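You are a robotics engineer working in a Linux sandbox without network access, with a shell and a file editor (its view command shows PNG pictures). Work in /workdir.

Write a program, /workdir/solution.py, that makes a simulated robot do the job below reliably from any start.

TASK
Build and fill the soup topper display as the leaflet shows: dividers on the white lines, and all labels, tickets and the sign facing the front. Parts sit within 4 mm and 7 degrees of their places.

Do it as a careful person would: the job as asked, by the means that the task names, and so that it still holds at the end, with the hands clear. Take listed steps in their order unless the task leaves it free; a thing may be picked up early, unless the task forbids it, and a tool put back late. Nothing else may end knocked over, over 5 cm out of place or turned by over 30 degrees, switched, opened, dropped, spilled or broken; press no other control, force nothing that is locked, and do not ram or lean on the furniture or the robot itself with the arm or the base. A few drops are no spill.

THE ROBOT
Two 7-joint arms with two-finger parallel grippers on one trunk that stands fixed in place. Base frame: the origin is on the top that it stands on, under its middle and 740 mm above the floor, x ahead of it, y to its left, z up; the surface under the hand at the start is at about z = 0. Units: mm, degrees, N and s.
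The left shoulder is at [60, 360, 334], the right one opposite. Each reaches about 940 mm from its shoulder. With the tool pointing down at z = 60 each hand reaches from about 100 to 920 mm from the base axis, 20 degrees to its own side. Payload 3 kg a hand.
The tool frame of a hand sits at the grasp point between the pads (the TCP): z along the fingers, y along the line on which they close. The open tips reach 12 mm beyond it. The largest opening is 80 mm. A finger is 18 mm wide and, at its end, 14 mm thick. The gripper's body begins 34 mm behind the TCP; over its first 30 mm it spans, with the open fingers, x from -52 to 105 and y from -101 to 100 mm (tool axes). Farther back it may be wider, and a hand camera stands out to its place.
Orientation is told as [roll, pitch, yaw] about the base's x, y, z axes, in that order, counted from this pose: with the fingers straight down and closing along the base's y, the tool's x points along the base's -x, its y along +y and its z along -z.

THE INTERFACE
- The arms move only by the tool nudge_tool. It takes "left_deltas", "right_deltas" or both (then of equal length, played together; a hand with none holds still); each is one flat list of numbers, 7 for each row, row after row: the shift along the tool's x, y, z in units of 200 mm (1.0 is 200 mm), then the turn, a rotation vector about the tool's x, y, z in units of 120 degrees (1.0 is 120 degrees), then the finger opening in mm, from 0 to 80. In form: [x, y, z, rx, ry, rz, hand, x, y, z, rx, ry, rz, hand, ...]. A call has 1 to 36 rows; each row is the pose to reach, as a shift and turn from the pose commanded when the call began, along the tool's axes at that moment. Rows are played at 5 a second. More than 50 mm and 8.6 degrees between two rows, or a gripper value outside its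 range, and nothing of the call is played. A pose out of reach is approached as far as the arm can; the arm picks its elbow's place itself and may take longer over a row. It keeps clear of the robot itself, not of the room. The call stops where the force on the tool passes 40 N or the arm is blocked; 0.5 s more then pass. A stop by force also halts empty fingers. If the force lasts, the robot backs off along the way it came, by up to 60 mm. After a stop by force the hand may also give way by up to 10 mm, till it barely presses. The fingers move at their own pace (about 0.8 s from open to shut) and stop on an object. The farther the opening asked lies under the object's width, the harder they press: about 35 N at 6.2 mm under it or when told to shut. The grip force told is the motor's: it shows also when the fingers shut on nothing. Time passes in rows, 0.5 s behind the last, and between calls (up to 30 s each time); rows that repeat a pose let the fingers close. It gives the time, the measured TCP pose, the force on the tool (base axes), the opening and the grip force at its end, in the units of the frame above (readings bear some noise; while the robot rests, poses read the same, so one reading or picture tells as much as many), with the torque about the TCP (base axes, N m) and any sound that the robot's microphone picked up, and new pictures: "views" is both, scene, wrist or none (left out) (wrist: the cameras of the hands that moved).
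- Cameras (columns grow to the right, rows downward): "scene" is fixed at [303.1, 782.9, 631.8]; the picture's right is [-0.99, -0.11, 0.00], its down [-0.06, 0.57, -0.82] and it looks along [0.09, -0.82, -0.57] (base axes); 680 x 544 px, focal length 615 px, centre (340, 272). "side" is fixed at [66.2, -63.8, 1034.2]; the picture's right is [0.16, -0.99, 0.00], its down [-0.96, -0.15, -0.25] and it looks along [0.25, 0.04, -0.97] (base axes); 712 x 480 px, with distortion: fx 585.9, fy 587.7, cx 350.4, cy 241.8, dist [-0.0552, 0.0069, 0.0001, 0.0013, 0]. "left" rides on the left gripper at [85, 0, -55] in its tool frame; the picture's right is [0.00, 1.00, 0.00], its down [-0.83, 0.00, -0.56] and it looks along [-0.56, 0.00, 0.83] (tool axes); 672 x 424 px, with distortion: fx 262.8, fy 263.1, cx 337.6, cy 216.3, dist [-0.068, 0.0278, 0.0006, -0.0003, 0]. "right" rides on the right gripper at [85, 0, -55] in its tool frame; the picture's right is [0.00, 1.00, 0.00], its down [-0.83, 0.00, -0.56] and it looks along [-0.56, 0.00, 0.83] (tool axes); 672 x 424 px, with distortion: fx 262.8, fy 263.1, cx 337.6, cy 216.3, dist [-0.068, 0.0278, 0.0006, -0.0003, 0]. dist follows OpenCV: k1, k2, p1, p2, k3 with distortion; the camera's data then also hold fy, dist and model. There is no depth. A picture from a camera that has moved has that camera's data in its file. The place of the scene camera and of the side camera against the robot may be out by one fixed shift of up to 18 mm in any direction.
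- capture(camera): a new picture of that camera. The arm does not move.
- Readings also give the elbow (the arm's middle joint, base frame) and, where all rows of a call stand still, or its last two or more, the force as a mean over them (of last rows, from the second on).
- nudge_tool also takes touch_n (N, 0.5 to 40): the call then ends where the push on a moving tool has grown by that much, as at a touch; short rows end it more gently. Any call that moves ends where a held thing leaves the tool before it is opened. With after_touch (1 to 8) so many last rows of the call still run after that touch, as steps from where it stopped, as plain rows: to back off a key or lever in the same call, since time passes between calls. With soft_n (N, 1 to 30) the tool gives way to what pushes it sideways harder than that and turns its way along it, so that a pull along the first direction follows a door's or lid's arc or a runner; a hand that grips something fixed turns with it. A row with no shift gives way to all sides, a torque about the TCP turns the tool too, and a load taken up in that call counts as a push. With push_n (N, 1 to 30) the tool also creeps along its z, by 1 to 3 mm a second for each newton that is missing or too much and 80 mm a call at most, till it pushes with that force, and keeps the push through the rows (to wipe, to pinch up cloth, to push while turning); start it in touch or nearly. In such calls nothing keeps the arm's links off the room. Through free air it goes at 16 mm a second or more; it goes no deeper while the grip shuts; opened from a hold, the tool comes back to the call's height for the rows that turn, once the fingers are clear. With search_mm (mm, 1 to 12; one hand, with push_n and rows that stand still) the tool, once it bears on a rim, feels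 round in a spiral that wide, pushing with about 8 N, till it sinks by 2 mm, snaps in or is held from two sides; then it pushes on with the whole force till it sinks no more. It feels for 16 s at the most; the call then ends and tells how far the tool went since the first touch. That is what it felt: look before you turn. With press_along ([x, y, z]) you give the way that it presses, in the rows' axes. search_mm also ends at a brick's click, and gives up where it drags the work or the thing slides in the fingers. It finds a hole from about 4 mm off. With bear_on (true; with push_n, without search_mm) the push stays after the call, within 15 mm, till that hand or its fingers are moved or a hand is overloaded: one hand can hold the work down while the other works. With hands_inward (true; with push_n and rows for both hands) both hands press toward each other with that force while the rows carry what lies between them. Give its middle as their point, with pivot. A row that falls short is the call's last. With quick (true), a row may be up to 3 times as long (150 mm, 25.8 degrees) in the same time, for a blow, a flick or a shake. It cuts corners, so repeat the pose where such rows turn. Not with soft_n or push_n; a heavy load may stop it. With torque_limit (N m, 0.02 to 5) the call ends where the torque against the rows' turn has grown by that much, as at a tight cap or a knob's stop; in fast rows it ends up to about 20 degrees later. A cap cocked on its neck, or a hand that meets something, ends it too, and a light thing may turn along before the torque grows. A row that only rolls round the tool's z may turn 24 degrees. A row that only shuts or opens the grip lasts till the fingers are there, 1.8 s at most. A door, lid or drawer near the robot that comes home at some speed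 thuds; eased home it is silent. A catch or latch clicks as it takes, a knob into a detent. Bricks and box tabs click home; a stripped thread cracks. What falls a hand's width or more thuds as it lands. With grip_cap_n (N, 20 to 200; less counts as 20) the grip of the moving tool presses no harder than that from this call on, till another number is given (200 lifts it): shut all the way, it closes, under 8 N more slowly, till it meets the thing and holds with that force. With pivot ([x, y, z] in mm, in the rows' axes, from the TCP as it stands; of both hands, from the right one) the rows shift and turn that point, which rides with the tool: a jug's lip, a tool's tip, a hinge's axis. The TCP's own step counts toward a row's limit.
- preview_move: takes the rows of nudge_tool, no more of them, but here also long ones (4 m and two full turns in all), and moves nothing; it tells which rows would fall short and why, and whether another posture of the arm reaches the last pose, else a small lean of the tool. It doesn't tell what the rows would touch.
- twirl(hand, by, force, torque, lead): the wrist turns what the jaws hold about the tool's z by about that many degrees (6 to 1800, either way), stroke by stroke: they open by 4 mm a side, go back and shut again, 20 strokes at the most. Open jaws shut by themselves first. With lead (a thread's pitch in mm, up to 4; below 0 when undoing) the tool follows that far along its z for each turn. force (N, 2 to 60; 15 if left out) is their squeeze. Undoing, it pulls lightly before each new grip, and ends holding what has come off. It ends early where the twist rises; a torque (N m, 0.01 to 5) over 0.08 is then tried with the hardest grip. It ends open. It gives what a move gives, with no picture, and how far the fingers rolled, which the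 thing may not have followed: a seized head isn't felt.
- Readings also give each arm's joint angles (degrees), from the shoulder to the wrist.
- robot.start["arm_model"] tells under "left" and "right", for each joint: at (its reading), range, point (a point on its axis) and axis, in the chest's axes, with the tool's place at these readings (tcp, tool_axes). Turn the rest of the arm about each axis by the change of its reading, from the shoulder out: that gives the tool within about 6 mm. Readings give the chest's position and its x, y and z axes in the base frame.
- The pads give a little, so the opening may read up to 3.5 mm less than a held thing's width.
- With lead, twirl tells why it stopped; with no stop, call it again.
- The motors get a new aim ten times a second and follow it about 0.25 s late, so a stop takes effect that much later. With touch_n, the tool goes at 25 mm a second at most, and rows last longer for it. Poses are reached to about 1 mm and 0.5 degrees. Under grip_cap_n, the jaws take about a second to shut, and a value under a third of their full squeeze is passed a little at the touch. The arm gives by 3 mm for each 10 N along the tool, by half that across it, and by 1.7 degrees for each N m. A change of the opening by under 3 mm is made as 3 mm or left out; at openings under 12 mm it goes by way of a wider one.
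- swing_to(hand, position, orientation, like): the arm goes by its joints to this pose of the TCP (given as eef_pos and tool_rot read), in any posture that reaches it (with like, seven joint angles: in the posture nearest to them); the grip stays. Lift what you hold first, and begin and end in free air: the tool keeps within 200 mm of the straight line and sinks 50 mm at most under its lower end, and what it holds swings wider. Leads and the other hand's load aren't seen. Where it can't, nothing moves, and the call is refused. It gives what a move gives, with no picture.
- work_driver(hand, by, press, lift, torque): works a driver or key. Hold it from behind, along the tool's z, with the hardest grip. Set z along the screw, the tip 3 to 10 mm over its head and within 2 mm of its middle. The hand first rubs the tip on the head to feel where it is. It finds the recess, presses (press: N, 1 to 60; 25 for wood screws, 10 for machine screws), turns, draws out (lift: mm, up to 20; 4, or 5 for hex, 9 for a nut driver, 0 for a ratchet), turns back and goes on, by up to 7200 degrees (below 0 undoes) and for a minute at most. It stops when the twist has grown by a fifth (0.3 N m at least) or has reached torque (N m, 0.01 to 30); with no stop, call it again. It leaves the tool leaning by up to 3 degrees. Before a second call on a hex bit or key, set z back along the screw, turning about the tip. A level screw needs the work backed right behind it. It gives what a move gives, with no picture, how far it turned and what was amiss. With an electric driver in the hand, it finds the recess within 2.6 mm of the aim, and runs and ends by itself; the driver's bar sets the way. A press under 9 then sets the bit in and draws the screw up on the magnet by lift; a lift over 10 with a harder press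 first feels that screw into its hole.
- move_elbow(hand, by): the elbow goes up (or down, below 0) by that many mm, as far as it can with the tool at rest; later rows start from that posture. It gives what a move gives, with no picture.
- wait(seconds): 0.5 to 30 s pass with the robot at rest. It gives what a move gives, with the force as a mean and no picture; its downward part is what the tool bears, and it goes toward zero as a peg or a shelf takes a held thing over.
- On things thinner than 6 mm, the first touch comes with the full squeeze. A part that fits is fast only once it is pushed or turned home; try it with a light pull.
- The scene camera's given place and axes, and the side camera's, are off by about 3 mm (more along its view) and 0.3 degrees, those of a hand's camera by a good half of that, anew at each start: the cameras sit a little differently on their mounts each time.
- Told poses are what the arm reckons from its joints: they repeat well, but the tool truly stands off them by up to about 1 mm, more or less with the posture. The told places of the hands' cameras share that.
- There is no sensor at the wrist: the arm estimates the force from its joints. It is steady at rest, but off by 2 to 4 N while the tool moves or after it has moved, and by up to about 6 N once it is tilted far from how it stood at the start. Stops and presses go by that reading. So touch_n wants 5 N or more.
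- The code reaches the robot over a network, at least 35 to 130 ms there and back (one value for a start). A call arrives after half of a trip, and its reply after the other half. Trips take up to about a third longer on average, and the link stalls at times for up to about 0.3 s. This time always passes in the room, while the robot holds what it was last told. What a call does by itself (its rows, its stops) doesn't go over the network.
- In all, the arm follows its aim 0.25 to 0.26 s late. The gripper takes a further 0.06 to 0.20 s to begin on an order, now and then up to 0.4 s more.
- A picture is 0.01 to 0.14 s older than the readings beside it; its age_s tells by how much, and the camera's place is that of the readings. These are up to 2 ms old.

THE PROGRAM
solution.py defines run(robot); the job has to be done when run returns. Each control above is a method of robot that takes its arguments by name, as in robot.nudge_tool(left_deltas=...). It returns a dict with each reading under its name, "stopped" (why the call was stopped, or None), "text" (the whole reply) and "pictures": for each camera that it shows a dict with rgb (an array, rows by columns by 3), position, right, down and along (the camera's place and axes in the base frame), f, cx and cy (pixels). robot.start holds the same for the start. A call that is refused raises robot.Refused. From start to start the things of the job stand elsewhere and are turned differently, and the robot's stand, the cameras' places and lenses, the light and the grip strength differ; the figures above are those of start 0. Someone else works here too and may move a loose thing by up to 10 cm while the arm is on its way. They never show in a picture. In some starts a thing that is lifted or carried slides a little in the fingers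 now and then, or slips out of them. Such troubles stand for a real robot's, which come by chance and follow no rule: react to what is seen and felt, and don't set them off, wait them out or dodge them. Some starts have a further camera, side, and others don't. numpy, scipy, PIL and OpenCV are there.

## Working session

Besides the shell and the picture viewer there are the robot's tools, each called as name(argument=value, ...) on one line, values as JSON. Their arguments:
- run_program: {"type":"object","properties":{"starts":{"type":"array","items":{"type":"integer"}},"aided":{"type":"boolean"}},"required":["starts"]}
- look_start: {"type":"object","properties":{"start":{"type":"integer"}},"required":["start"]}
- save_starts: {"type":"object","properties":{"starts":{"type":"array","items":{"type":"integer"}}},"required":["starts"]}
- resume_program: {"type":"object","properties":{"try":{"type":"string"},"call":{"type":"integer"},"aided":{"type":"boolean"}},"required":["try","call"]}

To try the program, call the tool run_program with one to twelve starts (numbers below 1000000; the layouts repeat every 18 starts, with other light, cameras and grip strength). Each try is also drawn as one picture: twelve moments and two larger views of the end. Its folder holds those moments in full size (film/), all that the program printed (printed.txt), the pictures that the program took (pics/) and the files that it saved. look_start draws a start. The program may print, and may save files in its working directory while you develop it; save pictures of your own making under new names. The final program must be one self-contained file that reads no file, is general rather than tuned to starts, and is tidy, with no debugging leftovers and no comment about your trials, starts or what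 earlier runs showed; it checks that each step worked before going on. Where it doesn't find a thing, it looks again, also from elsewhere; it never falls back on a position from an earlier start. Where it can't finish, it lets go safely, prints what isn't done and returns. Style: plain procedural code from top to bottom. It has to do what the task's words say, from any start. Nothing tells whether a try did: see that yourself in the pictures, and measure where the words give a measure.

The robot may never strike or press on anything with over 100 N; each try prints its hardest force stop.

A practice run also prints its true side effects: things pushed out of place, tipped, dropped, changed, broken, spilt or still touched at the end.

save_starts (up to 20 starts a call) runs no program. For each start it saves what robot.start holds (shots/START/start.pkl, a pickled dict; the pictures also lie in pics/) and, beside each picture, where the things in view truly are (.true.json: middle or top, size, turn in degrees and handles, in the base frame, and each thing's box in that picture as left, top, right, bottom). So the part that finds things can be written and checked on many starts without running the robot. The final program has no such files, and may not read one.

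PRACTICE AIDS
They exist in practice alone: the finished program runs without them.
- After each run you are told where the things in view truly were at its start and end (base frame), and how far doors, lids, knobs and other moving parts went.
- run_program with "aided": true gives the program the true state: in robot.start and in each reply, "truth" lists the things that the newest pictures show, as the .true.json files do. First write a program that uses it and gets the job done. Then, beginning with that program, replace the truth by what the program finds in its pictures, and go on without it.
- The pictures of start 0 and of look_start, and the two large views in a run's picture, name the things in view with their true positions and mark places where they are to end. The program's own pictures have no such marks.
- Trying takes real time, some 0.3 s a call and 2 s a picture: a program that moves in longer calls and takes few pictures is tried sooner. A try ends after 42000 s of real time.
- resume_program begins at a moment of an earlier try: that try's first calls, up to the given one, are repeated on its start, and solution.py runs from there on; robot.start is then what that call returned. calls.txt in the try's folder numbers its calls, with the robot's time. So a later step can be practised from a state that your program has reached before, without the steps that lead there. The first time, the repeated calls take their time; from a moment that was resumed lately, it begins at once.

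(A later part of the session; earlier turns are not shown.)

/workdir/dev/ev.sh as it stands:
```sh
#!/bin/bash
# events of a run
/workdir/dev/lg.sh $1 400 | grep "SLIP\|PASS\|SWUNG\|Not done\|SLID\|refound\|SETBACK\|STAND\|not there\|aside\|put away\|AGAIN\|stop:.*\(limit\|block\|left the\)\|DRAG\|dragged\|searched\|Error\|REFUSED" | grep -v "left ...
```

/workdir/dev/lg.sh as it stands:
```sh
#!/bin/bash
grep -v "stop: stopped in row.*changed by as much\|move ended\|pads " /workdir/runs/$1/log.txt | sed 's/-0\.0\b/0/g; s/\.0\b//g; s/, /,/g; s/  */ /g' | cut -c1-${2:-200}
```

```bash
cd /workdir && cat dev/p8_do.py
```

```text
# ---------------------------------------------------------------- picking up and setting down

SHIFTS = ((0, 0), (0, 0), (1.5, 1.5), (-1.5, -1.5), (1.5, -1.5), (-1.5, 1.5))  # of the tries at a seat


def grasp(cell, hand, thing, grip, pose):
    """Shut the fingers on a thing that is at that pose; True if they hold it."""
    set_fingers(cell, hand, 0, grip_cap_n=thing.kind.squeeze)
    log("  gripped", cell.readings[hand + "_grip_width"], cell.readings[hand + "_grasp_force"], cell.readings[hand + "_ft_force"])  #dev
    if not grips_well(cell, hand, grip):
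        set_fingers(cell, hand, grip.width + grip.spare)
        return False
    off = np.linalg.inv(tool_now(cell, hand)) @ pose @ grip.pose
    turn = np.degrees(np.arctan2(off[0, 2], off[2, 2]))  # in all other ways the fingers line it up
    thing.in_tool = frame((off[0, 3], 0, off[2, 3]), (0, turn, 0)) @ np.linalg.inv(grip.pose)
    thing.hand, thing.grip, thing.on, thing.place, thing.views, thing.misses = hand, grip, None, None, [], []
    return True


def pick_up(cell, plan):
    """Grip and lift a thing as planned; False if a closer look calls for a new plan."""
    thing, hand, grip = plan.thing, plan.hand, plan.grip
    take_over(cell, hand)
    cell.opening[hand] = min(80.0, grip.width + grip.spare)
    travel(cell, hand, plan.take.stations[0])
    planned = straightened(thing.pose)
    unchanged = look_at(cell, hand, thing)
    pose = straightened(thing.pose)
    shift, turn = gap(planned, pose)
    plan.take.rooms = None
    lay_out(cell, plan)
    if not unchanged or shift > 15 or turn > 20 or plan.room < -1.5:
        log("  new plan needed", shift, turn, [one and one.name for one in plan.blockers])  #dev
        return False
    back, above, there, _ = [tool_at(station) for station in plan.take.stations]
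    go(cell, hand, *[back] * (shift > 3 or turn > 5), above)
    short = feel_to(cell, hand, there, 4)
    if short < 3 and grip.sink:
        feel_to(cell, hand, frame(grip.sink * unit((there - above)[:3, 3])) @ there, 1)
    if short > 3 + grip.sink or not grasp(cell, hand, thing, grip, pose):
        go(cell, hand, above, back)
        thing.misses.append(there)
        lose(thing)
        raise Setback("the fingers missed the " + thing.name)
    go(cell, hand, raised(tool_now(cell, hand), plan.take.lift + SAG), step=10)
    return True


def parted(hand, station):
    """The station to which a hand goes on from a meeting: to its own side, and upright."""
    return np.r_[station[:3] + (20, 130 * SIDE[hand], 20), 0, 0, station[5]]


def meet(cell, thing, meeting):
    """Hold a thing out at a meeting, and bring the other hand close; gives the tool pose that takes it."""
    giver, taker, grip = thing.hand, OTHER[thing.hand], meeting.grip
    cell.opening[taker] = min(80.0, grip.width + WIDE)
    back, there = [station_of(cell, taker, meeting.pose @ grip.pose @ frame((0, 0, -short))) for short in (50, 0)]
    scene = obstacles(cell, thing)
    way = route(cell, scene, taker, station_now(cell, taker), back, 80)
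    if not (way and room_at(cell, scene, taker, there, 80) > 10 and arm_follows(cell, taker, [*way, there, parted(taker, there)])):
        raise NoWay("the " + taker + " hand cannot get to the other")
    station = station_of(cell, giver, meeting.pose @ np.linalg.inv(thing.in_tool))
    travel(cell, giver, station, onward=[parted(giver, station)])
    locate_load(cell, look(cell, giver), thing)
    back, there = [station_of(cell, taker, thing.pose @ grip.pose @ frame((0, 0, -short))) for short in (50, 0)]
    travel(cell, taker, back, onward=[there])
    return tool_at(there)


def hand_over(cell, thing):
    """Let the other hand take a held thing, in a grip that sets it upright; False if the hands cannot meet."""
    giver, taker = thing.hand, OTHER[thing.hand]
    hold = Record(pose=np.linalg.inv(thing.in_tool), width=thing.grip.width)
    for meeting in meetings(cell, thing, giver, hold, resting_places(cell, thing))[:60]:
        with suppress(NoWay):
            there = meet(cell, thing, meeting)
            log("  PASS", thing.name, giver, station_now(cell, giver), station_of(cell, taker, there))  #dev
            if feel_to(cell, taker, there, 4) > 3 or not grasp(cell, taker, thing, meeting.grip, thing.pose):
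                thing.misses.append(there)
                go(cell, taker, there @ frame((0, 0, -50)))
                raise Setback("the " + taker + " hand could not take the " + thing.name + " over")
            set_fingers(cell, giver, hold.width + RELEASE)
            go(cell, giver, tool_now(cell, giver) @ frame((0, 0, -45)), step=12)
            for hand in (giver, taker):
                with suppress(NoWay):
                    travel(cell, hand, parted(hand, station_now(cell, hand)))
            return True
    return False


def line_up(cell, thing, seat, height, shift):
    """Bring the held thing that high over its seat, by eye; gives the tool pose that seats it."""
    hand = thing.hand
    for _ in range(4):
        view = look(cell, hand)
        if seat.carrier is not None:
            locate_carrier(cell, [view], seat.carrier)
        if locate_load(cell, view, thing) > 3.5 and is_product(thing) and seat.carrier is cell.base:
            raise Setback("the " + thing.name + " has tilted in the fingers")
        aim = frame((*shift, 0)) @ seat_pose(seat) @ np.linalg.inv(thing.in_tool)
        distance, turn = gap(raised(aim, height), tool_now(cell, hand))
        log("    off aim", vec(np.linalg.inv(tool_now(cell, hand)) @ raised(aim, height)))  #dev
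        if distance < 1.5 and turn < 0.8:
            break
        go(cell, hand, raised(aim, height + 4), raised(aim, height), step=6)
    return aim


def lower_in(cell, thing, seat, aim, height):
    """Lower the held thing from that height, feeling for its slot if it meets a rim; True if it is in.

    One that has slid down in the fingers comes to rest early, but below the rim."""
    hand, step = thing.hand, 4 if is_product(thing) else 1.5
    beyond = 1.5 if is_upright(seat.place) else LAID + 3
    go(cell, hand, raised(aim, height - 3))
    first = short = feel_to(cell, hand, raised(aim, -beyond), step) - beyond
    log("  lowered: short", short, "lateral", (tool_now(cell, hand) - aim)[:2, 3], cell.readings[hand + "_ft_force"], cell.readings[hand + "_grip_width"])  #dev
    if is_product(thing) or seat.carrier is None:
        return short < 13 or seat.carrier is None
    if short > 3:
        short = feel_to(cell, hand, raised(aim, -1.5), step, 10) - 1.5
    rim = 24 if thing.kind is SIGN else 13.5 if thing.kind is DIVIDER and seat.carrier is cell.base else 8
    if short > rim:
        cell.readings = cell.robot.nudge_tool(**rows_for(cell, hand, [station_now(cell, hand)] * 2),
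                                              push_n=8, search_mm=4, press_along=straight_down(cell, hand))
        follow_load(cell, hand)
        short = (tool_now(cell, hand) - aim)[2, 3]
        log("  searched:", (tool_now(cell, hand) - aim)[:3, 3], cell.readings[hand + "_ft_force"])  #dev
    return (short < rim or first - short > 7) and not has_given_way(cell, thing)


def has_given_way(cell, thing):
    """Whether a part that is still held has turned in the fingers, and so is not down in its seat."""
    slide = likeliest_slide(cell, [look(cell, thing.hand)], thing)
    return slide is not None and gap(slide, np.eye(4))[1] > 4.5


def set_down(cell, thing, seat):
    """Set the held thing on a seat, let it go and measure it."""
    hand, scene = thing.hand, obstacles(cell, thing)
    aim, height = seat_pose(seat) @ np.linalg.inv(thing.in_tool), free_height(scene, thing.kind, seat_pose(seat))
    stations = height and way_in(cell, hand, aim, height)
    if not height or room_along(cell, scene, hand, stations, thing.grip.width + RELEASE).min() < -3:
        raise NoWay("there is no room to set the " + thing.name + " down")
    travel(cell, hand, stations[3], onward=stations[2::-1])
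    height += SAG
    for shift in SHIFTS:
        aim = line_up(cell, thing, seat, height, shift)
        if lower_in(cell, thing, seat, aim, height):
            break
        go(cell, hand, raised(tool_now(cell, hand), 8), raised(aim, height + 4), raised(aim, height), step=6)
    else:
        raise Setback("the " + thing.name + " does not go into its seat")
    thing.hand, thing.on, thing.place = None, seat.carrier, seat.carrier and seat.place
    set_fingers(cell, hand, thing.grip.width + RELEASE)
    put(cell, thing, seat_pose(seat))
    back, above = [tool_at(station) for station in way_in(cell, hand, tool_now(cell, hand), 0)[:2]]
    with suppress(Setback):
        go(cell, hand, above, back, step=12)
    if is_upright(seat.place):
        look_at(cell, hand, thing)
    else:
        lose(thing)  # how it has come to lie has to be seen anew


def set_anywhere(cell, thing, seats):
    """Set a held thing on the best of the seats that takes it; False if none does."""
    hand = thing.hand
    take_over(cell, hand)
    for seat in seats:
        seat.cost += strain(cell, hand, seat_pose(seat) @ np.linalg.inv(thing.in_tool))
    for seat in best_first(seats):
        log("  put away", thing.name, seat_pose(seat)[:3, 3], seat.cost)  #dev
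        try:
            set_down(cell, thing, seat)
            return True
        except NoWay:
            continue
        except Setback:
            if thing.hand is None or seat.carrier is None or seat.carrier.pose is None:
                raise
    return False


def put_away(cell, thing):
    """Set a held thing wherever it can wait: in a proper place, with one hand or both, else on the open bench."""
    if set_anywhere(cell, thing, resting_places(cell, thing)):
        return
    if not thing.misses and hand_over(cell, thing) and set_anywhere(cell, thing, resting_places(cell, thing)):
        return
    held = DOWN @ thing.in_tool
    attitudes = (np.eye(4), straightened(held, 0, np.argmin(thing.kind.size)), straightened(held, 0), held)
    if not any(set_anywhere(cell, thing, free_spots(cell, thing, attitude)) for attitude in attitudes):
        raise Setback("the " + thing.name + " cannot be set down")


def move_aside(cell, thing, avoid):
    """Move a thing away from the stations to avoid, or first one that stands in its way; False if none can be."""
    for _ in range(3):
        log("aside:", thing.name, thing.pose[:3, 3])  #dev
        plan, blocked = choose(cell, direct_plans(cell, [thing], resting_places(cell, thing, avoid)))
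        if plan is not None or blocked is None:
            break
        thing, avoid = blocked.blockers[0], avoid + [blocked.take.stations[2], blocked.leave[2]]
    return carry_out(cell, plan)


def make_room(cell, blocked):
    """Move a thing that stands in the way of a plan; False if there is none that can be moved."""
    return blocked is not None and move_aside(cell, blocked.blockers[0], [blocked.take.stations[2], blocked.leave[2]])


def clear_around(cell, thing):
    """Move a loose product away from around a thing; False if there is none that can be moved."""
    place = apply(thing.pose, thing.kind.heart)
    near = [Record(thing=one, cost=np.linalg.norm((one.pose[:3, 3] - place)[:2])) for one in others(cell, thing)
            if is_product(one) and one.on is None and is_upright(one.pose)]
    return any(move_aside(cell, one.thing, [place]) for one in best_first(near) if one.cost < 160)


def carry_out(cell, plan):
    """Do as a plan tells; False if there is none."""
    if plan is not None and pick_up(cell, plan):
        if plan.seat.carrier is IN_THE_AIR:
            put_away(cell, plan.thing)
        else:
            set_down(cell, plan.thing, plan.seat)
    return plan is not None


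def bring(cell, things, seats):
    """Take one of the things to one of the seats, or first make room if that pays; False if no hand can do either."""
    plan, blocked = choose(cell, direct_plans(cell, things, seats))
    pays = blocked is not None and (plan is None or plan.cost > blocked.cost + 70)
    return pays and make_room(cell, blocked) or carry_out(cell, plan)


def drag_clear(cell, thing):
    """Put the shut fingers on a fallen thing and draw it to where it has more room; False if no hand can."""
    for hand, (above, start, end, up) in islice(drags(cell, thing), 40):
        take_over(cell, hand)
        cell.opening[hand] = 0.0
        try:
            travel(cell, hand, above, onward=[start, end, up])
        except NoWay:
            continue
        log("DRAG", thing.name, hand, start, end)  #dev
        set_fingers(cell, hand, 0)
        thing.drawn_from.append(apply(thing.pose, thing.kind.heart))
        lose(thing)
        thing.misses, thing.last_pose = [], frame(end[:3] - start[:3]) @ thing.last_pose
        feel_to(cell, hand, raised(tool_at(start), -8), 3)
        path = station_now(cell, hand) + np.outer(np.linspace(0, 1, 31), end - start)  # slowly, to follow a slope
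        cell.readings = cell.robot.nudge_tool(**rows_for(cell, hand, path), push_n=7, touch_n=20,
                                              press_along=straight_down(cell, hand))
        log("  dragged", station_now(cell, hand), cell.readings[hand + "_ft_force"])  #dev
        draw_up(cell)
        return True
    return False


def slide_with(cell, hand, grip, goal):
    """Pinch a rail of the block, which the hand is above, and slide it to a pose."""
    block = cell.block
    start = level(locate_carrier(cell, [look(cell, hand)], block))
    _, above, there, _ = [tool_at(station) for station in way_in(cell, hand, start @ grip.pose, 0)]
    go(cell, hand, above)
    if feel_to(cell, hand, there, 4) < 3:
        set_fingers(cell, hand, 0, grip_cap_n=BLOCK.squeeze)
        log("  pinched", cell.readings[hand + "_grip_width"], cell.readings[hand + "_ft_force"])  #dev
        if grips_well(cell, hand, grip):
            held = np.linalg.inv(start) @ tool_now(cell, hand)
            move(cell, hand, [station_of(cell, hand, goal @ held, joints_now(cell, hand)[6])], 6)
            log("  slid", cell.readings[hand + "_grip_width"], cell.readings[hand + "_ft_force"])  #dev
            put(cell, block, level(tool_now(cell, hand) @ np.linalg.inv(held)))
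            cell.way_back = np.linalg.inv(block.pose) @ start @ cell.way_back
        set_fingers(cell, hand, grip.width + grip.spare)
    back, above, _, _ = [tool_at(station) for station in way_in(cell, hand, tool_now(cell, hand), 0)]
    go(cell, hand, above, back, step=12)
    locate_carrier(cell, [look(cell, hand)], block)


def slide_block(cell, goals):
    """Slide the block to the first of the poses that a hand can take it to; False if there is none."""
    for goal in goals[:6]:
        for hand, grip, stations in islice(slides(cell, goal), 12):
            take_over(cell, hand)
            cell.opening[hand] = grip.width + grip.spare
            with suppress(NoWay):
                travel(cell, hand, stations[0], onward=stations[1:])
                log("SLIDE", hand, stations[2], stations[3])  #dev
                slide_with(cell, hand, grip, goal)
                return True
    return False


def block_is_off(cell):
    """Whether the block has been slid, and is still to be slid back."""
    shift, turn = gap(cell.way_back, np.eye(4))
    return shift > 30 or turn > 15


def tend_block(cell, step):
    """Slide the block out where its tickets are too near an arm's foot, and back after them; False if it stays."""
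    if step is not None and step.group == "tickets":
        return ticket_room(cell, cell.block.pose) < FOOT_GUARD and slide_block(cell, block_places(cell))
    if step is not None and step.group == "dividers":
        return False
    return block_is_off(cell) and slide_block(cell, [level(cell.block.pose @ cell.way_back)])


def stand_up(cell, thing):
    """One move towards having a fallen thing upright; False if none can be made.

    It is set up with one hand or with both; else it is laid or drawn into the open, or room is made round it."""
    log("STAND UP", thing.name)  #dev
    seats, blocked = resting_places(cell, thing), None
    for planner in (lambda: direct_plans(cell, [thing], seats), lambda: passing_plans(cell, thing, seats),
                    lambda: direct_plans(cell, [thing], free_spots(cell, thing, straightened(thing.pose)))):
        plan, hindered = choose(cell, planner())
        if carry_out(cell, plan):
            if thing.pose is not None and is_upright(thing.pose) and thing.kind is not DIVIDER:
                lose(thing)  # which way it faces has to be seen anew
            return True
        blocked = blocked or hindered
    if not is_product(thing) and len(thing.drawn_from) % 3 < 2:
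        return drag_clear(cell, thing) or make_room(cell, blocked) or clear_around(cell, thing)
    return make_room(cell, blocked) or clear_around(cell, thing) or drag_clear(cell, thing)


# ---------------------------------------------------------------- the job

def leaflet_steps(cell):
    """What goes where on the base, in the leaflet's order; within a group the order is free."""
    places = [("dividers", "divider", 0, y) for y in LINES[::-1]]
    places += [("tickets", colour + " ticket", TICKET_X, LANES[colour]) for colour in ("yellow", "green", "red")]
    places += [(name, name, x, LANES[kind.colour]) for name, kind in PRODUCTS.items() for x in (PRODUCT_X, -PRODUCT_X)]
    places += [("sign", "sign", SIGN_X, 0)]
    return [Record(group=group, name=name, repeats=0,
                   seats=[new_seat(cell.base, frame((x, y, FLOOR)) @ flip) for flip in FLIPS[:1 + (name == "divider")]])
            for group, name, x, y in places]


def occupant(cell, step):
    return next((thing for thing in others(cell) if thing.name == step.name and thing.on is cell.base
                 and gap(thing.place, step.seats[0].place)[0] < 10), None)


def is_done(cell, step):
    """Whether a step's thing sits in its place; one that has been set anew is allowed a little more."""
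    thing, more = occupant(cell, step), min(step.repeats, 2)
    if thing is None or cell.base.pose is None:
        return False
    gaps = [gap(thing.pose, seat_pose(seat)) for seat in step.seats]
    return any(shift < 3 + 0.5 * more and turn < 6.3 + more for shift, turn in gaps)


def things_for(cell, steps, step):
    """The things that could fill a step's place: the one that sits there badly, else all that are not placed."""
    placed = [occupant(cell, other) for other in steps if is_done(cell, other)]
    if occupant(cell, step) is not None:
        return [occupant(cell, step)]
    return [thing for thing in cell.things if thing.name == step.name and thing not in placed]


def advance(cell, steps, group):
    """One move towards a group of steps: a thing straight to its place or by way of another, else the block out."""
    due = [(step, things_for(cell, steps, step)) for step in steps if step.group == group and not is_done(cell, step)]
    for step, things in due:
        log("STEP", step.name, step.seats[0].place[:2, 3], cell.readings["time_s"], "AGAIN" * (occupant(cell, step) is not None))  #dev
        step.repeats += occupant(cell, step) is not None
        if bring(cell, things, step.seats):
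            return
        if any(bring(cell, [thing], stepping_stones(cell, thing, step.seats)) for thing in things):
            return
    if not slide_block(cell, block_places(cell)):
        raise Setback("the " + due[0][0].name + " cannot be reached")


def work(cell, steps):
    """Put right whatever is amiss, else go on with the first step that is not done."""
    find_lost(cell)
    held = [thing for thing in cell.things if thing.hand is not None]
    fallen = [thing for thing in cell.things if not is_upright(thing.pose)]
    step = next((step for step in steps if not is_done(cell, step)), None)
    if held:
        put_away(cell, held[0])
    elif fallen:
        if not any(stand_up(cell, thing) for thing in sorted(fallen, key=height_of, reverse=True)):
            raise Setback("the fallen " + fallen[0].name + " cannot be taken up")
    elif not tend_block(cell, step) and step is not None:
        advance(cell, steps, step.group)
    find_lost(cell)
    inspect(cell)


def recover(cell, start_afresh):
    """Raise the hands after a setback; when setbacks follow each other, the arms go back to their first posture."""
    draw_up(cell)
    for hand in SIDE:
        if start_afresh and not cell.parked[hand]:
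            with suppress(Setback, cell.robot.Refused):
                swing_home(cell, hand)


def let_go(cell):
    """Lower what a hand still holds until it rests on something, and take the hands clear."""
    for hand in sorted(SIDE, key=cell.parked.get):
        thing = held_by(cell, hand)
        if thing is not None:
            with suppress(Setback):
                feel_to(cell, hand, raised(tool_now(cell, hand), -tool_now(cell, hand)[2, 3]), 4)
            lose(thing)
            set_fingers(cell, hand, thing.grip.width + RELEASE)
            draw_up(cell)
        with suppress(Setback):
            park(cell, hand)


def new_cell(robot):
    """All that is known of the robot and the bench."""
    start = robot.start
    cell = Record(robot=robot, readings=start, bench_middle=None, way_back=np.eye(4), working="right",
                  opening=dict.fromkeys(SIDE, 80.0), parked=dict.fromkeys(SIDE, False),
                  stopped={hand: [] for hand in SIDE}, correction=dict.fromkeys(SIDE, np.eye(4)), grey={}, mount={}, shoulder={}, arm={})
    cell.base, cell.block = new_thing("base", BASE), new_thing("block", BLOCK)
    cell.leaflet = new_thing("leaflet", LEAFLET)
    cell.things = [cell.base, cell.block, cell.leaflet, new_thing("mast", MAST, np.eye(4))]
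    cell.things += [new_thing(name, kind) for name, kind in PRODUCTS.items() for _ in range(2)]
    for hand in SIDE:
        cell.mount[hand] = np.linalg.inv(tool_now(cell, hand)) @ told_camera(start["pictures"][hand])
        cell.arm[hand] = arm_model(start, hand)
        cell.shoulder[hand] = cell.arm[hand].points[0]
        cell.things.append(new_thing("arm foot", ARM_FOOT, frame((*cell.shoulder[hand][:2], 0))))
    return cell


def run(robot):
    cell = new_cell(robot)
    if not take_stock(cell):
        print("Not done: nothing is built, for the base, the leaflet or the block is not to be seen.")
        return
    steps, most, vain, trouble = leaflet_steps(cell), 0, 0, None
    while vain < 20:
        try:
            work(cell, steps)
            trouble = None
        except (Setback, robot.Refused) as setback:
            log("SETBACK", setback)  #dev
            trouble = setback
            recover(cell, vain > 0 and vain % 2 == 0)
        done = sum(is_done(cell, step) for step in steps)
        if done == len(steps) and trouble is None and not block_is_off(cell):
            break
        vain += 1
        if done > most:
            most, vain, cell.stopped = done, 0, {hand: [] for hand in SIDE}
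    let_go(cell)
    left = [step.name for step in steps if not is_done(cell, step)] + ["putting the block back"] * block_is_off(cell)
    if left or trouble:
        print("Not done:", ", ".join(left) or "the last check", "(%s)" % trouble if trouble else "")
```

run_program(starts=[36,38,39,43], aided=true)

```text
start 36: the program ran to its end; ended at 1298 s after 743 calls; force stops 1, the hardest at 40 N; side effects: pump leaflet was pushed out of place; picture: runs/027_start36/film.png
truly, at the start (base frame, mm): lane divider middle [386.0, 326.0, 29.0], turned -103.0 degrees; lane divider middle [376.0, 285.0, 29.0], turned -103.0 degrees; lane divider middle [366.0, 245.0, 29.0], turned -103.0 degrees; lane divider middle [356.0, 204.0, 29.0], turned -103.0 degrees; header sign middle [469.0, 242.0, 83.0], turned -103.0 degrees; herb salt carton middle [168.0, -29.0, 31.0], turned -150.0 degrees; herb salt carton middle [475.0, -167.0, 31.0], turned 131.0 degrees; green price ticket middle [276.0, 288.0, 30.0], turned -103.0 degrees; crouton carton middle [248.0, -295.0, 46.0], turned 62.0 degrees; crouton carton middle [300.0, -197.0, 46.0], turned 105.0 degrees; yellow price ticket middle [290.0, 349.0, 30.0], turned -103.0 degrees; chili oil bottle middle [573.0, -309.0, 53.0], turned 93.0 degrees; chili oil bottle middle [113.0, -164.0, 53.0], turned 137.0 degrees; red price ticket middle [261.0, 227.0, 30.0], turned -103.0 degrees; leaflet middle [632.0, 41.0, 133.0], turned -91.0 degrees; parts block middle [371.0, 265.0, 18.0], turned -103.0 degrees
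truly, at the end (base frame, mm): lane divider middle [367.0, -64.0, 31.0], turned -90.0 degrees; lane divider middle [368.0, -28.0, 31.0], turned -90.0 degrees; lane divider middle [368.0, 32.0, 31.0], turned -90.0 degrees; lane divider middle [368.0, 80.0, 31.0], turned -90.0 degrees; header sign middle [470.0, 241.0, 83.0], turned -104.0 degrees; herb salt carton middle [168.0, -29.0, 31.0], turned -150.0 degrees; herb salt carton middle [475.0, -167.0, 31.0], turned 131.0 degrees; green price ticket middle [647.0, 738.0, 2.0], turned 93.0 degrees; crouton carton middle [248.0, -295.0, 46.0], turned 62.0 degrees; crouton carton middle [300.0, -197.0, 46.0], turned 105.0 degrees; yellow price ticket middle [289.0, 2.0, 32.0], turned -90.0 degrees; chili oil bottle middle [573.0, -309.0, 53.0], turned 93.0 degrees; chili oil bottle middle [113.0, -164.0, 53.0], turned 137.0 degrees; red price ticket middle [261.0, 227.0, 30.0], turned -104.0 degrees
Not done: green ticket, red ticket, herb carton, herb carton, crouton carton, crouton carton, chili bottle, chili bottle, sign

start 38: the program ran to its end; ended at 2154 s after 1336 calls; force stops 0; side effects: none; picture: runs/027_start38/film.png
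truly, at the start (base frame, mm): lane divider middle [288.0, 349.0, 29.0], turned -56.0 degrees; lane divider middle [311.0, 314.0, 29.0], turned -56.0 degrees; lane divider middle [335.0, 279.0, 29.0], turned -56.0 degrees; lane divider middle [358.0, 244.0, 29.0], turned -56.0 degrees; header sign middle [407.0, 352.0, 83.0], turned -56.0 degrees; herb salt carton middle [575.0, -325.0, 31.0], turned -23.0 degrees; herb salt carton middle [211.0, -137.0, 31.0], turned -152.0 degrees; green price ticket middle [241.0, 243.0, 30.0], turned -56.0 degrees; crouton carton middle [367.0, -137.0, 46.0], turned -167.0 degrees; crouton carton middle [199.0, -235.0, 46.0], turned 144.0 degrees; yellow price ticket middle [206.0, 295.0, 30.0], turned -56.0 degrees; chili oil bottle middle [421.0, -335.0, 53.0], turned -172.0 degrees; chili oil bottle middle [319.0, -335.0, 53.0], turned -77.0 degrees; red price ticket middle [276.0, 190.0, 30.0], turned -56.0 degrees; leaflet middle [593.0, 35.0, 133.0], turned -88.0 degrees; display base middle [368.0, 8.0, 20.0], turned -90.0 degrees
truly, at the end (base frame, mm): lane divider middle [367.0, -64.0, 31.0], turned -90.0 degrees; lane divider middle [369.0, -28.0, 31.0], turned -90.0 degrees; lane divider middle [368.0, 32.0, 31.0], turned -90.0 degrees; lane divider middle [367.0, 80.0, 31.0], turned -90.0 degrees; header sign middle [420.0, 331.0, 83.0], turned -56.0 degrees; herb salt carton middle [575.0, -325.0, 31.0], turned -23.0 degrees; herb salt carton middle [211.0, -137.0, 31.0], turned -152.0 degrees; crouton carton middle [430.0, -235.0, 46.0], turned -90.0 degrees; crouton carton middle [199.0, -235.0, 46.0], turned 144.0 degrees; yellow price ticket middle [289.0, 2.0, 32.0], turned -90.0 degrees; chili oil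 bottle middle [421.0, -335.0, 53.0], turned -172.0 degrees; chili oil bottle middle [319.0, -335.0, 53.0], turned -77.0 degrees; red price ticket middle [287.0, 167.0, 30.0], turned -56.0 degrees; drying board middle [248.0, 800.0, 20.0], turned -90.0 degrees
Not done: green ticket, red ticket, herb carton, herb carton, crouton carton, crouton carton, chili bottle, chili bottle, sign

start 39: the program ran to its end; ended at 724 s after 495 calls; force stops 0; side effects: none; picture: runs/027_start39/film.png
truly, at the start (base frame, mm): lane divider middle [286.0, 307.0, 29.0], turned -97.0 degrees; lane divider middle [282.0, 265.0, 29.0], turned -97.0 degrees; lane divider middle [277.0, 224.0, 29.0], turned -97.0 degrees; lane divider middle [272.0, 182.0, 29.0], turned -97.0 degrees; header sign middle [379.0, 233.0, 83.0], turned -97.0 degrees; herb salt carton middle [201.0, 103.0, 31.0], turned -92.0 degrees; herb salt carton middle [276.0, -152.0, 31.0], turned -47.0 degrees; green price ticket middle [182.0, 256.0, 30.0], turned -97.0 degrees; crouton carton middle [244.0, -11.0, 46.0], turned -135.0 degrees; crouton carton middle [578.0, -326.0, 46.0], turned -1.0 degrees; yellow price ticket middle [189.0, 318.0, 30.0], turned -97.0 degrees; chili oil bottle middle [470.0, -190.0, 53.0], turned -67.0 degrees; chili oil bottle middle [408.0, -356.0, 53.0], turned 51.0 degrees; red price ticket middle [174.0, 193.0, 30.0], turned -97.0 degrees; leaflet middle [652.0, 128.0, 133.0], turned -89.0 degrees; display base middle [418.0, 8.0, 20.0], turned -90.0 degrees
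truly, at the end (base frame, mm): lane divider middle [418.0, -64.0, 31.0], turned -90.0 degrees; lane divider middle [417.0, -28.0, 31.0], turned -90.0 degrees; lane divider middle [417.0, 32.0, 31.0], turned -90.0 degrees; lane divider middle [417.0, 80.0, 31.0], turned -90.0 degrees; header sign middle [493.0, 8.0, 85.0], turned -90.0 degrees; herb salt carton middle [441.0, -46.0, 43.0], turned -90.0 degrees; herb salt carton middle [396.0, -46.0, 43.0], turned -90.0 degrees; green price ticket middle [339.0, -45.0, 32.0], turned -90.0 degrees; crouton carton middle [397.0, 4.0, 58.0], turned -90.0 degrees; crouton carton middle [440.0, 2.0, 58.0], turned -90.0 degrees; yellow price ticket middle [339.0, 3.0, 32.0], turned -90.0 degrees; chili oil bottle middle [439.0, 56.0, 65.0], turned -90.0 degrees; chili oil bottle middle [397.0, 56.0, 65.0], turned -90.0 degrees; red price ticket middle [339.0, 56.0, 32.0], turned -90.0 degrees; drying board middle [298.0, 800.0, 20.0], turned -90.0 degrees; cover plate middle [243.0, 840.0, 15.0], turned -90.0 degrees

start 43: the program ran to its end; ended at 1783 s after 1084 calls; force stops 0; side effects: none; picture: runs/027_start43/film.png
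truly, at the start (base frame, mm): lane divider middle [414.0, 301.0, 29.0], turned -103.0 degrees; lane divider middle [404.0, 260.0, 29.0], turned -103.0 degrees; lane divider middle [395.0, 219.0, 29.0], turned -103.0 degrees; lane divider middle [386.0, 178.0, 29.0], turned -103.0 degrees; header sign middle [497.0, 217.0, 83.0], turned -103.0 degrees; herb salt carton middle [544.0, -177.0, 31.0], turned -97.0 degrees; herb salt carton middle [213.0, -276.0, 31.0], turned 73.0 degrees; green price ticket middle [304.0, 261.0, 30.0], turned -103.0 degrees; crouton carton middle [246.0, -68.0, 46.0], turned -108.0 degrees; crouton carton middle [313.0, -281.0, 46.0], turned 171.0 degrees; yellow price ticket middle [318.0, 323.0, 30.0], turned -103.0 degrees; chili oil bottle middle [460.0, -260.0, 53.0], turned 49.0 degrees; chili oil bottle middle [314.0, -168.0, 53.0], turned -114.0 degrees; red price ticket middle [290.0, 200.0, 30.0], turned -103.0 degrees; leaflet middle [667.0, 87.0, 133.0], turned -88.0 degrees; parts block middle [400.0, 239.0, 18.0], turned -103.0 degrees
truly, at the end (base frame, mm): lane divider middle [417.0, -64.0, 31.0], turned -90.0 degrees; lane divider middle [417.0, -28.0, 31.0], turned -90.0 degrees; lane divider middle [417.0, 32.0, 31.0], turned -90.0 degrees; lane divider middle [417.0, 80.0, 31.0], turned -90.0 degrees; header sign middle [493.0, 8.0, 85.0], turned -90.0 degrees; herb salt carton middle [439.0, -46.0, 43.0], turned -90.0 degrees; herb salt carton middle [396.0, -46.0, 43.0], turned -90.0 degrees; green price ticket middle [339.0, -46.0, 32.0], turned -90.0 degrees; crouton carton middle [397.0, 3.0, 58.0], turned -90.0 degrees; crouton carton middle [440.0, 1.0, 58.0], turned -90.0 degrees; yellow price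 ticket middle [339.0, 2.0, 32.0], turned -90.0 degrees; chili oil bottle middle [397.0, 57.0, 65.0], turned -90.0 degrees; chili oil bottle middle [440.0, 56.0, 65.0], turned -90.0 degrees; red price ticket middle [339.0, 56.0, 32.0], turned -90.0 degrees; drying board middle [298.0, 800.0, 20.0], turned -90.0 degrees
```

```bash
cd /workdir && for r in 027_start36 027_start38; do echo == $r; dev/ev.sh $r 150 | head -60; done
```

```text
== 027_start36
[146] searched: [0.5,-0.1,0.9] [-0.7,0,0.4]
[169] SLIP green ticket [293.3,117.3,70.1] 16.7
[185] refound green ticket [312.5,163.5,2.8] up [-1,0,0] None ERR [-0.5,0.5,0.8] 73.8 tilt 89.8/90
[185] STAND UP green ticket
[187] DRAG green ticket right [312.5,163.5,12.4,0,0,90] [273.5,141,12.4,0,0,90]
[190] dragged [274.7,142.6,15.4,-0.3,-0.2,89.9] [1.9,0.2,8.4]
[206] refound green ticket [273.9,141.9,2.7] up [-1,0,0] None ERR [-0.1,0.9,0.7] 101.7 tilt 90.1/90
[213] STAND UP green ticket
[226] put away green ticket [605,484.2,6.5] 54.5
[226] put away green ticket [619.1,478.3,6.5] 60.2
[226] put away green ticket [590.9,478.3,6.5] 60.2
[226] put away green ticket [625,464.2,6.5] 65.8
[249] refound green ticket [604.7,465.9,3.3] up [-1,0,0] None ERR [-0.3,0.9,1.3] 50.1 tilt 89.5/90
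[255] STAND UP green ticket
[262] stop 3 (left hand): the arm was blocked (forearm on something outside); the commanded pose is now the measured one
[263] SETBACK the fingers missed the green ticket
[278] refound green ticket [604.5,465.9,3.4] up [-1,0,0] None ERR [-0.5,0.9,1.4] 18.6 tilt 89.2/90
[278] STAND UP green ticket
[280] DRAG green ticket left [604.5,465.9,12.5,0,0,0] [629.5,465.9,12.5,0,0,0]
[283] dragged [629.7,466,15.7,0,0,-0.2] [-3.5,1.2,7.7]
[299] refound green ticket [627.9,466.3,3.8] up [-1,0,0] None ERR [-1.1,1.3,1.8] 22.1 tilt 88.5/90
[306] STAND UP green ticket
[311] SETBACK the left hand was stopped
[313] STAND UP green ticket
[315] DRAG green ticket left [636.2,465.3,18.8,0,35,-180] [661.2,465.3,18.8,0,35,-180]
[318] dragged [661.1,465.6,18.5,-0.5,35,-180.1] [-1.4,1,7.9]
[338] refound green ticket [652.5,466.4,3.4] up [-1,0,0] None ERR [-0.5,0.4,1.4] 1.6 tilt 87.3/90
[345] STAND UP green ticket
[347] DRAG green ticket left [652.5,466.4,13.4,0,0,0] [677.5,466.4,13.4,0,0,0]
[350] dragged [678.3,466.9,15.9,0,-0.1,0.3] [-2.7,0.8,8.8]
[366] refound green ticket [676.3,466.8,3.3] up [-1,0,0] None ERR [-0.7,0.8,1.3] -11.7 tilt 88/90
[374] STAND UP green ticket
[379] DRAG green ticket left [672.1,466.8,15.8,0,-20,0] [697.1,466.8,15.8,0,-20,0]
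[382] dragged [697.7,467.8,17.9,0.1,-19.9,0.2] [-2.7,0.8,8.3]
[396] refound green ticket [701.4,467.5,3.1] up [-1,0,0] None ERR [-0.6,0.5,1.1] -34.7 tilt 89.5/90
[404] STAND UP green ticket
[409] DRAG green ticket left [697.3,467.5,15,0,-20,0] [697.3,512.5,15,0,-20,0]
[412] dragged [698.7,511.9,17.8,0.1,-20.3,0] [-2,-1.3,6.2]
[426] refound green ticket [701.9,512.2,3.1] up [-1,0,0] None ERR [-1.1,1.2,1.1] -56.9 tilt 89.9/90
[434] STAND UP green ticket
[439] DRAG green ticket left [697.8,512.2,14.7,0,-20,0] [697.8,537.2,14.7,0,-20,0]
[442] dragged [699.5,536.7,17.9,-0.2,-20.3,0.1] [-0.1,-2.6,6.9]
[456] refound green ticket [702.3,537.3,3.3] up [-1,0,0] None ERR [-0.7,1.3,1.3] -158.7 tilt 90.4/90
[464] STAND UP green ticket
[469] DRAG green ticket left [698.2,537.3,14.9,0,-20,0] [698.2,562.3,14.9,0,-20,0]
[472] dragged [699.4,561.6,17.9,0.2,-20.1,-0.2] [-2,-1.3,7.7]
[486] refound green ticket [702.1,561.4,3.1] up [-1,0,0] None ERR [-0.9,1.4,1.1] -29.3 tilt 89.5/90
[494] STAND UP green ticket
[499] DRAG green ticket left [698,561.4,15,0,-20,0] [698,586.4,15,0,-20,0]
[502] dragged [698.8,585.3,18.1,0,-20.5,0] [0.2,-0.4,6.2]
[516] refound green ticket [702.3,585.7,3.1] up [-1,0,0] None ERR [-0.7,1.7,1.1] 27.9 tilt 89.7/90
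[524] STAND UP green ticket
[529] DRAG green ticket left [698.2,585.7,14.8,0,-20,0] [698.2,610.7,14.8,0,-20,0]
[532] dragged [699,610.5,18,0.2,-20.1,-0.1] [-0.6,-2.1,6.1]
[546] refound green ticket [703.4,610,3] up [-1,0,0] None ERR [-0.6,1,1] 169 tilt 90.2/90
[554] STAND UP green ticket
[559] DRAG green ticket left [699.3,610,14.7,0,-20,0] [699.3,635,14.7,0,-20,0]
[562] dragged [700.6,634.8,18.1,0.3,-20.1,0] [2.2,-2.3,7]
[576] refound green ticket [704.6,634.2,3] up [-1,0,0] None ERR [-0.4,1.2,1] -5 tilt 88.9/90
[584] STAND UP green ticket
== 027_start38
[51] SLIP divider [370.2,31.4,48.9] 17.9
[68] refound divider [367.2,35.1,33.8] up [0,-1,0] None ERR [0.2,0.1,2.8] -86.7 tilt 92.3/90
[68] STAND UP divider
[80] stop 6 (right hand): the held thing left the tool; the commanded pose is now the measured one
[80] SLIP divider [379.3,8.3,91.2] 14.5
[97] refound divider [349.7,41,26.3] up [-0.2,-1,0] None ERR [-0.3,0,1.3] -83.7 tilt 89/91
[97] STAND UP divider
[112] PASS divider right [366,-11.7,220.5,56.9,0,0.1] [434.3,12.9,218.9,-32.6,6.1,9.6]
[122] put away divider [368.2,-63.5,12] 0
[122] put away divider [368.1,-27.5,12] 0
[122] put away divider [368,32.5,12] 0
[130] searched: [0.8,-0.6,0.5] [-0.9,1.6,3.6]
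[142] aside: crouton carton [368.7,-136.6,0]
[152] SLIP crouton carton [376.8,-198.6,23.8] 66.5
[171] refound crouton carton [373,-187.9,47.1] up [0,0,1] None ERR [1,1.1,1.1] 0.5 tilt 0.3/0
[221] aside: crouton carton [373,-187.7,0.2]
[267] SLIP divider [324.6,222.6,70.6] 17.9
[288] refound divider [331.5,259.8,22.8] up [0,-0.9,0.5] None ERR [0.5,0.8,1.8] -0.3 tilt 62.4/118
[288] STAND UP divider
[291] DRAG divider right [331.5,259.8,43.7,0,0,0] [262.2,219.8,43.7,0,0,0]
[294] dragged [264,221,30.4,0.6,-0.2,-0.1] [5.6,2.2,5.9]
[306] REFUSED swing_to it found no way there; nothing moved
[309] refound divider [300.6,241.6,24.6] up [0.2,-1,0] None ERR [-0.4,0.6,2.6] -89.6 tilt 91.9/90
[317] STAND UP divider
[332] PASS divider right [434.7,-10.9,300.9,56.9,0,0.2] [364.9,11,300.7,-32.6,-6.1,-9.2]
[342] put away divider [368.4,-64.2,11.4] 0.2
[351] searched: [0.1,-0.4,2] [0.4,0.6,-0.1]
[369] SLIDE right [328.3,273.9,25,0,0,33.4] [348.3,258.9,25,0,0,33.4]
[394] SLIP yellow ticket [219.1,273.7,40.2] 16.8
[396] REFUSED swing_to it found no way there; nothing moved
[411] refound yellow ticket [217,280.6,33.8] up [-0.1,-0.9,0.4] None ERR [0,0.6,0.8] -8.1 tilt 66/66
[411] STAND UP yellow ticket
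[419] REFUSED swing_to it found no way there; nothing moved
[445] refound yellow ticket [501.2,-456.6,17.6] up [0,-1,0] None ERR [0.2,0.4,1.6] 90.6 tilt 89.9/90
[454] STAND UP yellow ticket
[469] PASS yellow ticket right [391.4,-10.2,290,-0.5,-33.3,60.4] [403.8,11.3,306.2,-0.8,57,59.5]
[479] put away yellow ticket [289.4,-45.9,11.2] 60.1
[483] held yellow ticket 1 ERR [0.6,-0.9,-4.6] 0 tilt 0.4/0 SLID [-1,-3,0]
[485] held yellow ticket 2 ERR [1.2,-0.8,-4.2] 0 tilt 0.4/0 SLID [-1,-3,0]
[513] refound yellow ticket [289.5,-44.8,33.5] up [0,0,1] base ERR [0.5,1.2,1.5] 0.5 tilt 0.4/0
[538] searched: [-0.9,-0.1,1.3] [0.6,0.9,1.4]
[564] SLIP green ticket [266.8,185.7,70.4] 17.5
[583] refound green ticket [216,202.8,3.4] up [1,0,0] None ERR [0,0.8,1.4] -98.9 tilt 89.7/90
[583] STAND UP green ticket
[586] DRAG green ticket right [216,202.8,15.8,0,0,0] [177,180.3,15.8,0,0,0]
[589] dragged [177.7,181.5,15.5,0.3,-0.1,0.3] [2,0.2,6.1]
[607] SETBACK there is no clear way for the right hand
[623] refound green ticket [177.9,180.8,3.8] up [1,0,0] None ERR [-0.1,0.8,1.8] 171.4 tilt 88.9/90
[623] STAND UP green ticket
[648] put away green ticket [580,419.2,6.5] 59.2
[648] put away green ticket [565.9,425,6.5] 64.9
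[648] put away green ticket [594.1,425,6.5] 64.9
[648] put away green ticket [560,439.2,6.5] 70.5
[648] put away green ticket [600,439.2,6.5] 70.5
[648] put away green ticket [565.9,453.3,6.5] 76.1
[648] put away green ticket [505,444.2,6.5] 83.5
[648] put away green ticket [555,344.2,6.5] 85.2
[648] put away green ticket [580,459.2,6.5] 88
[648] put away green ticket [490.9,450,6.5] 89.2
[648] put away green ticket [519.1,450,6.5] 89.2
```

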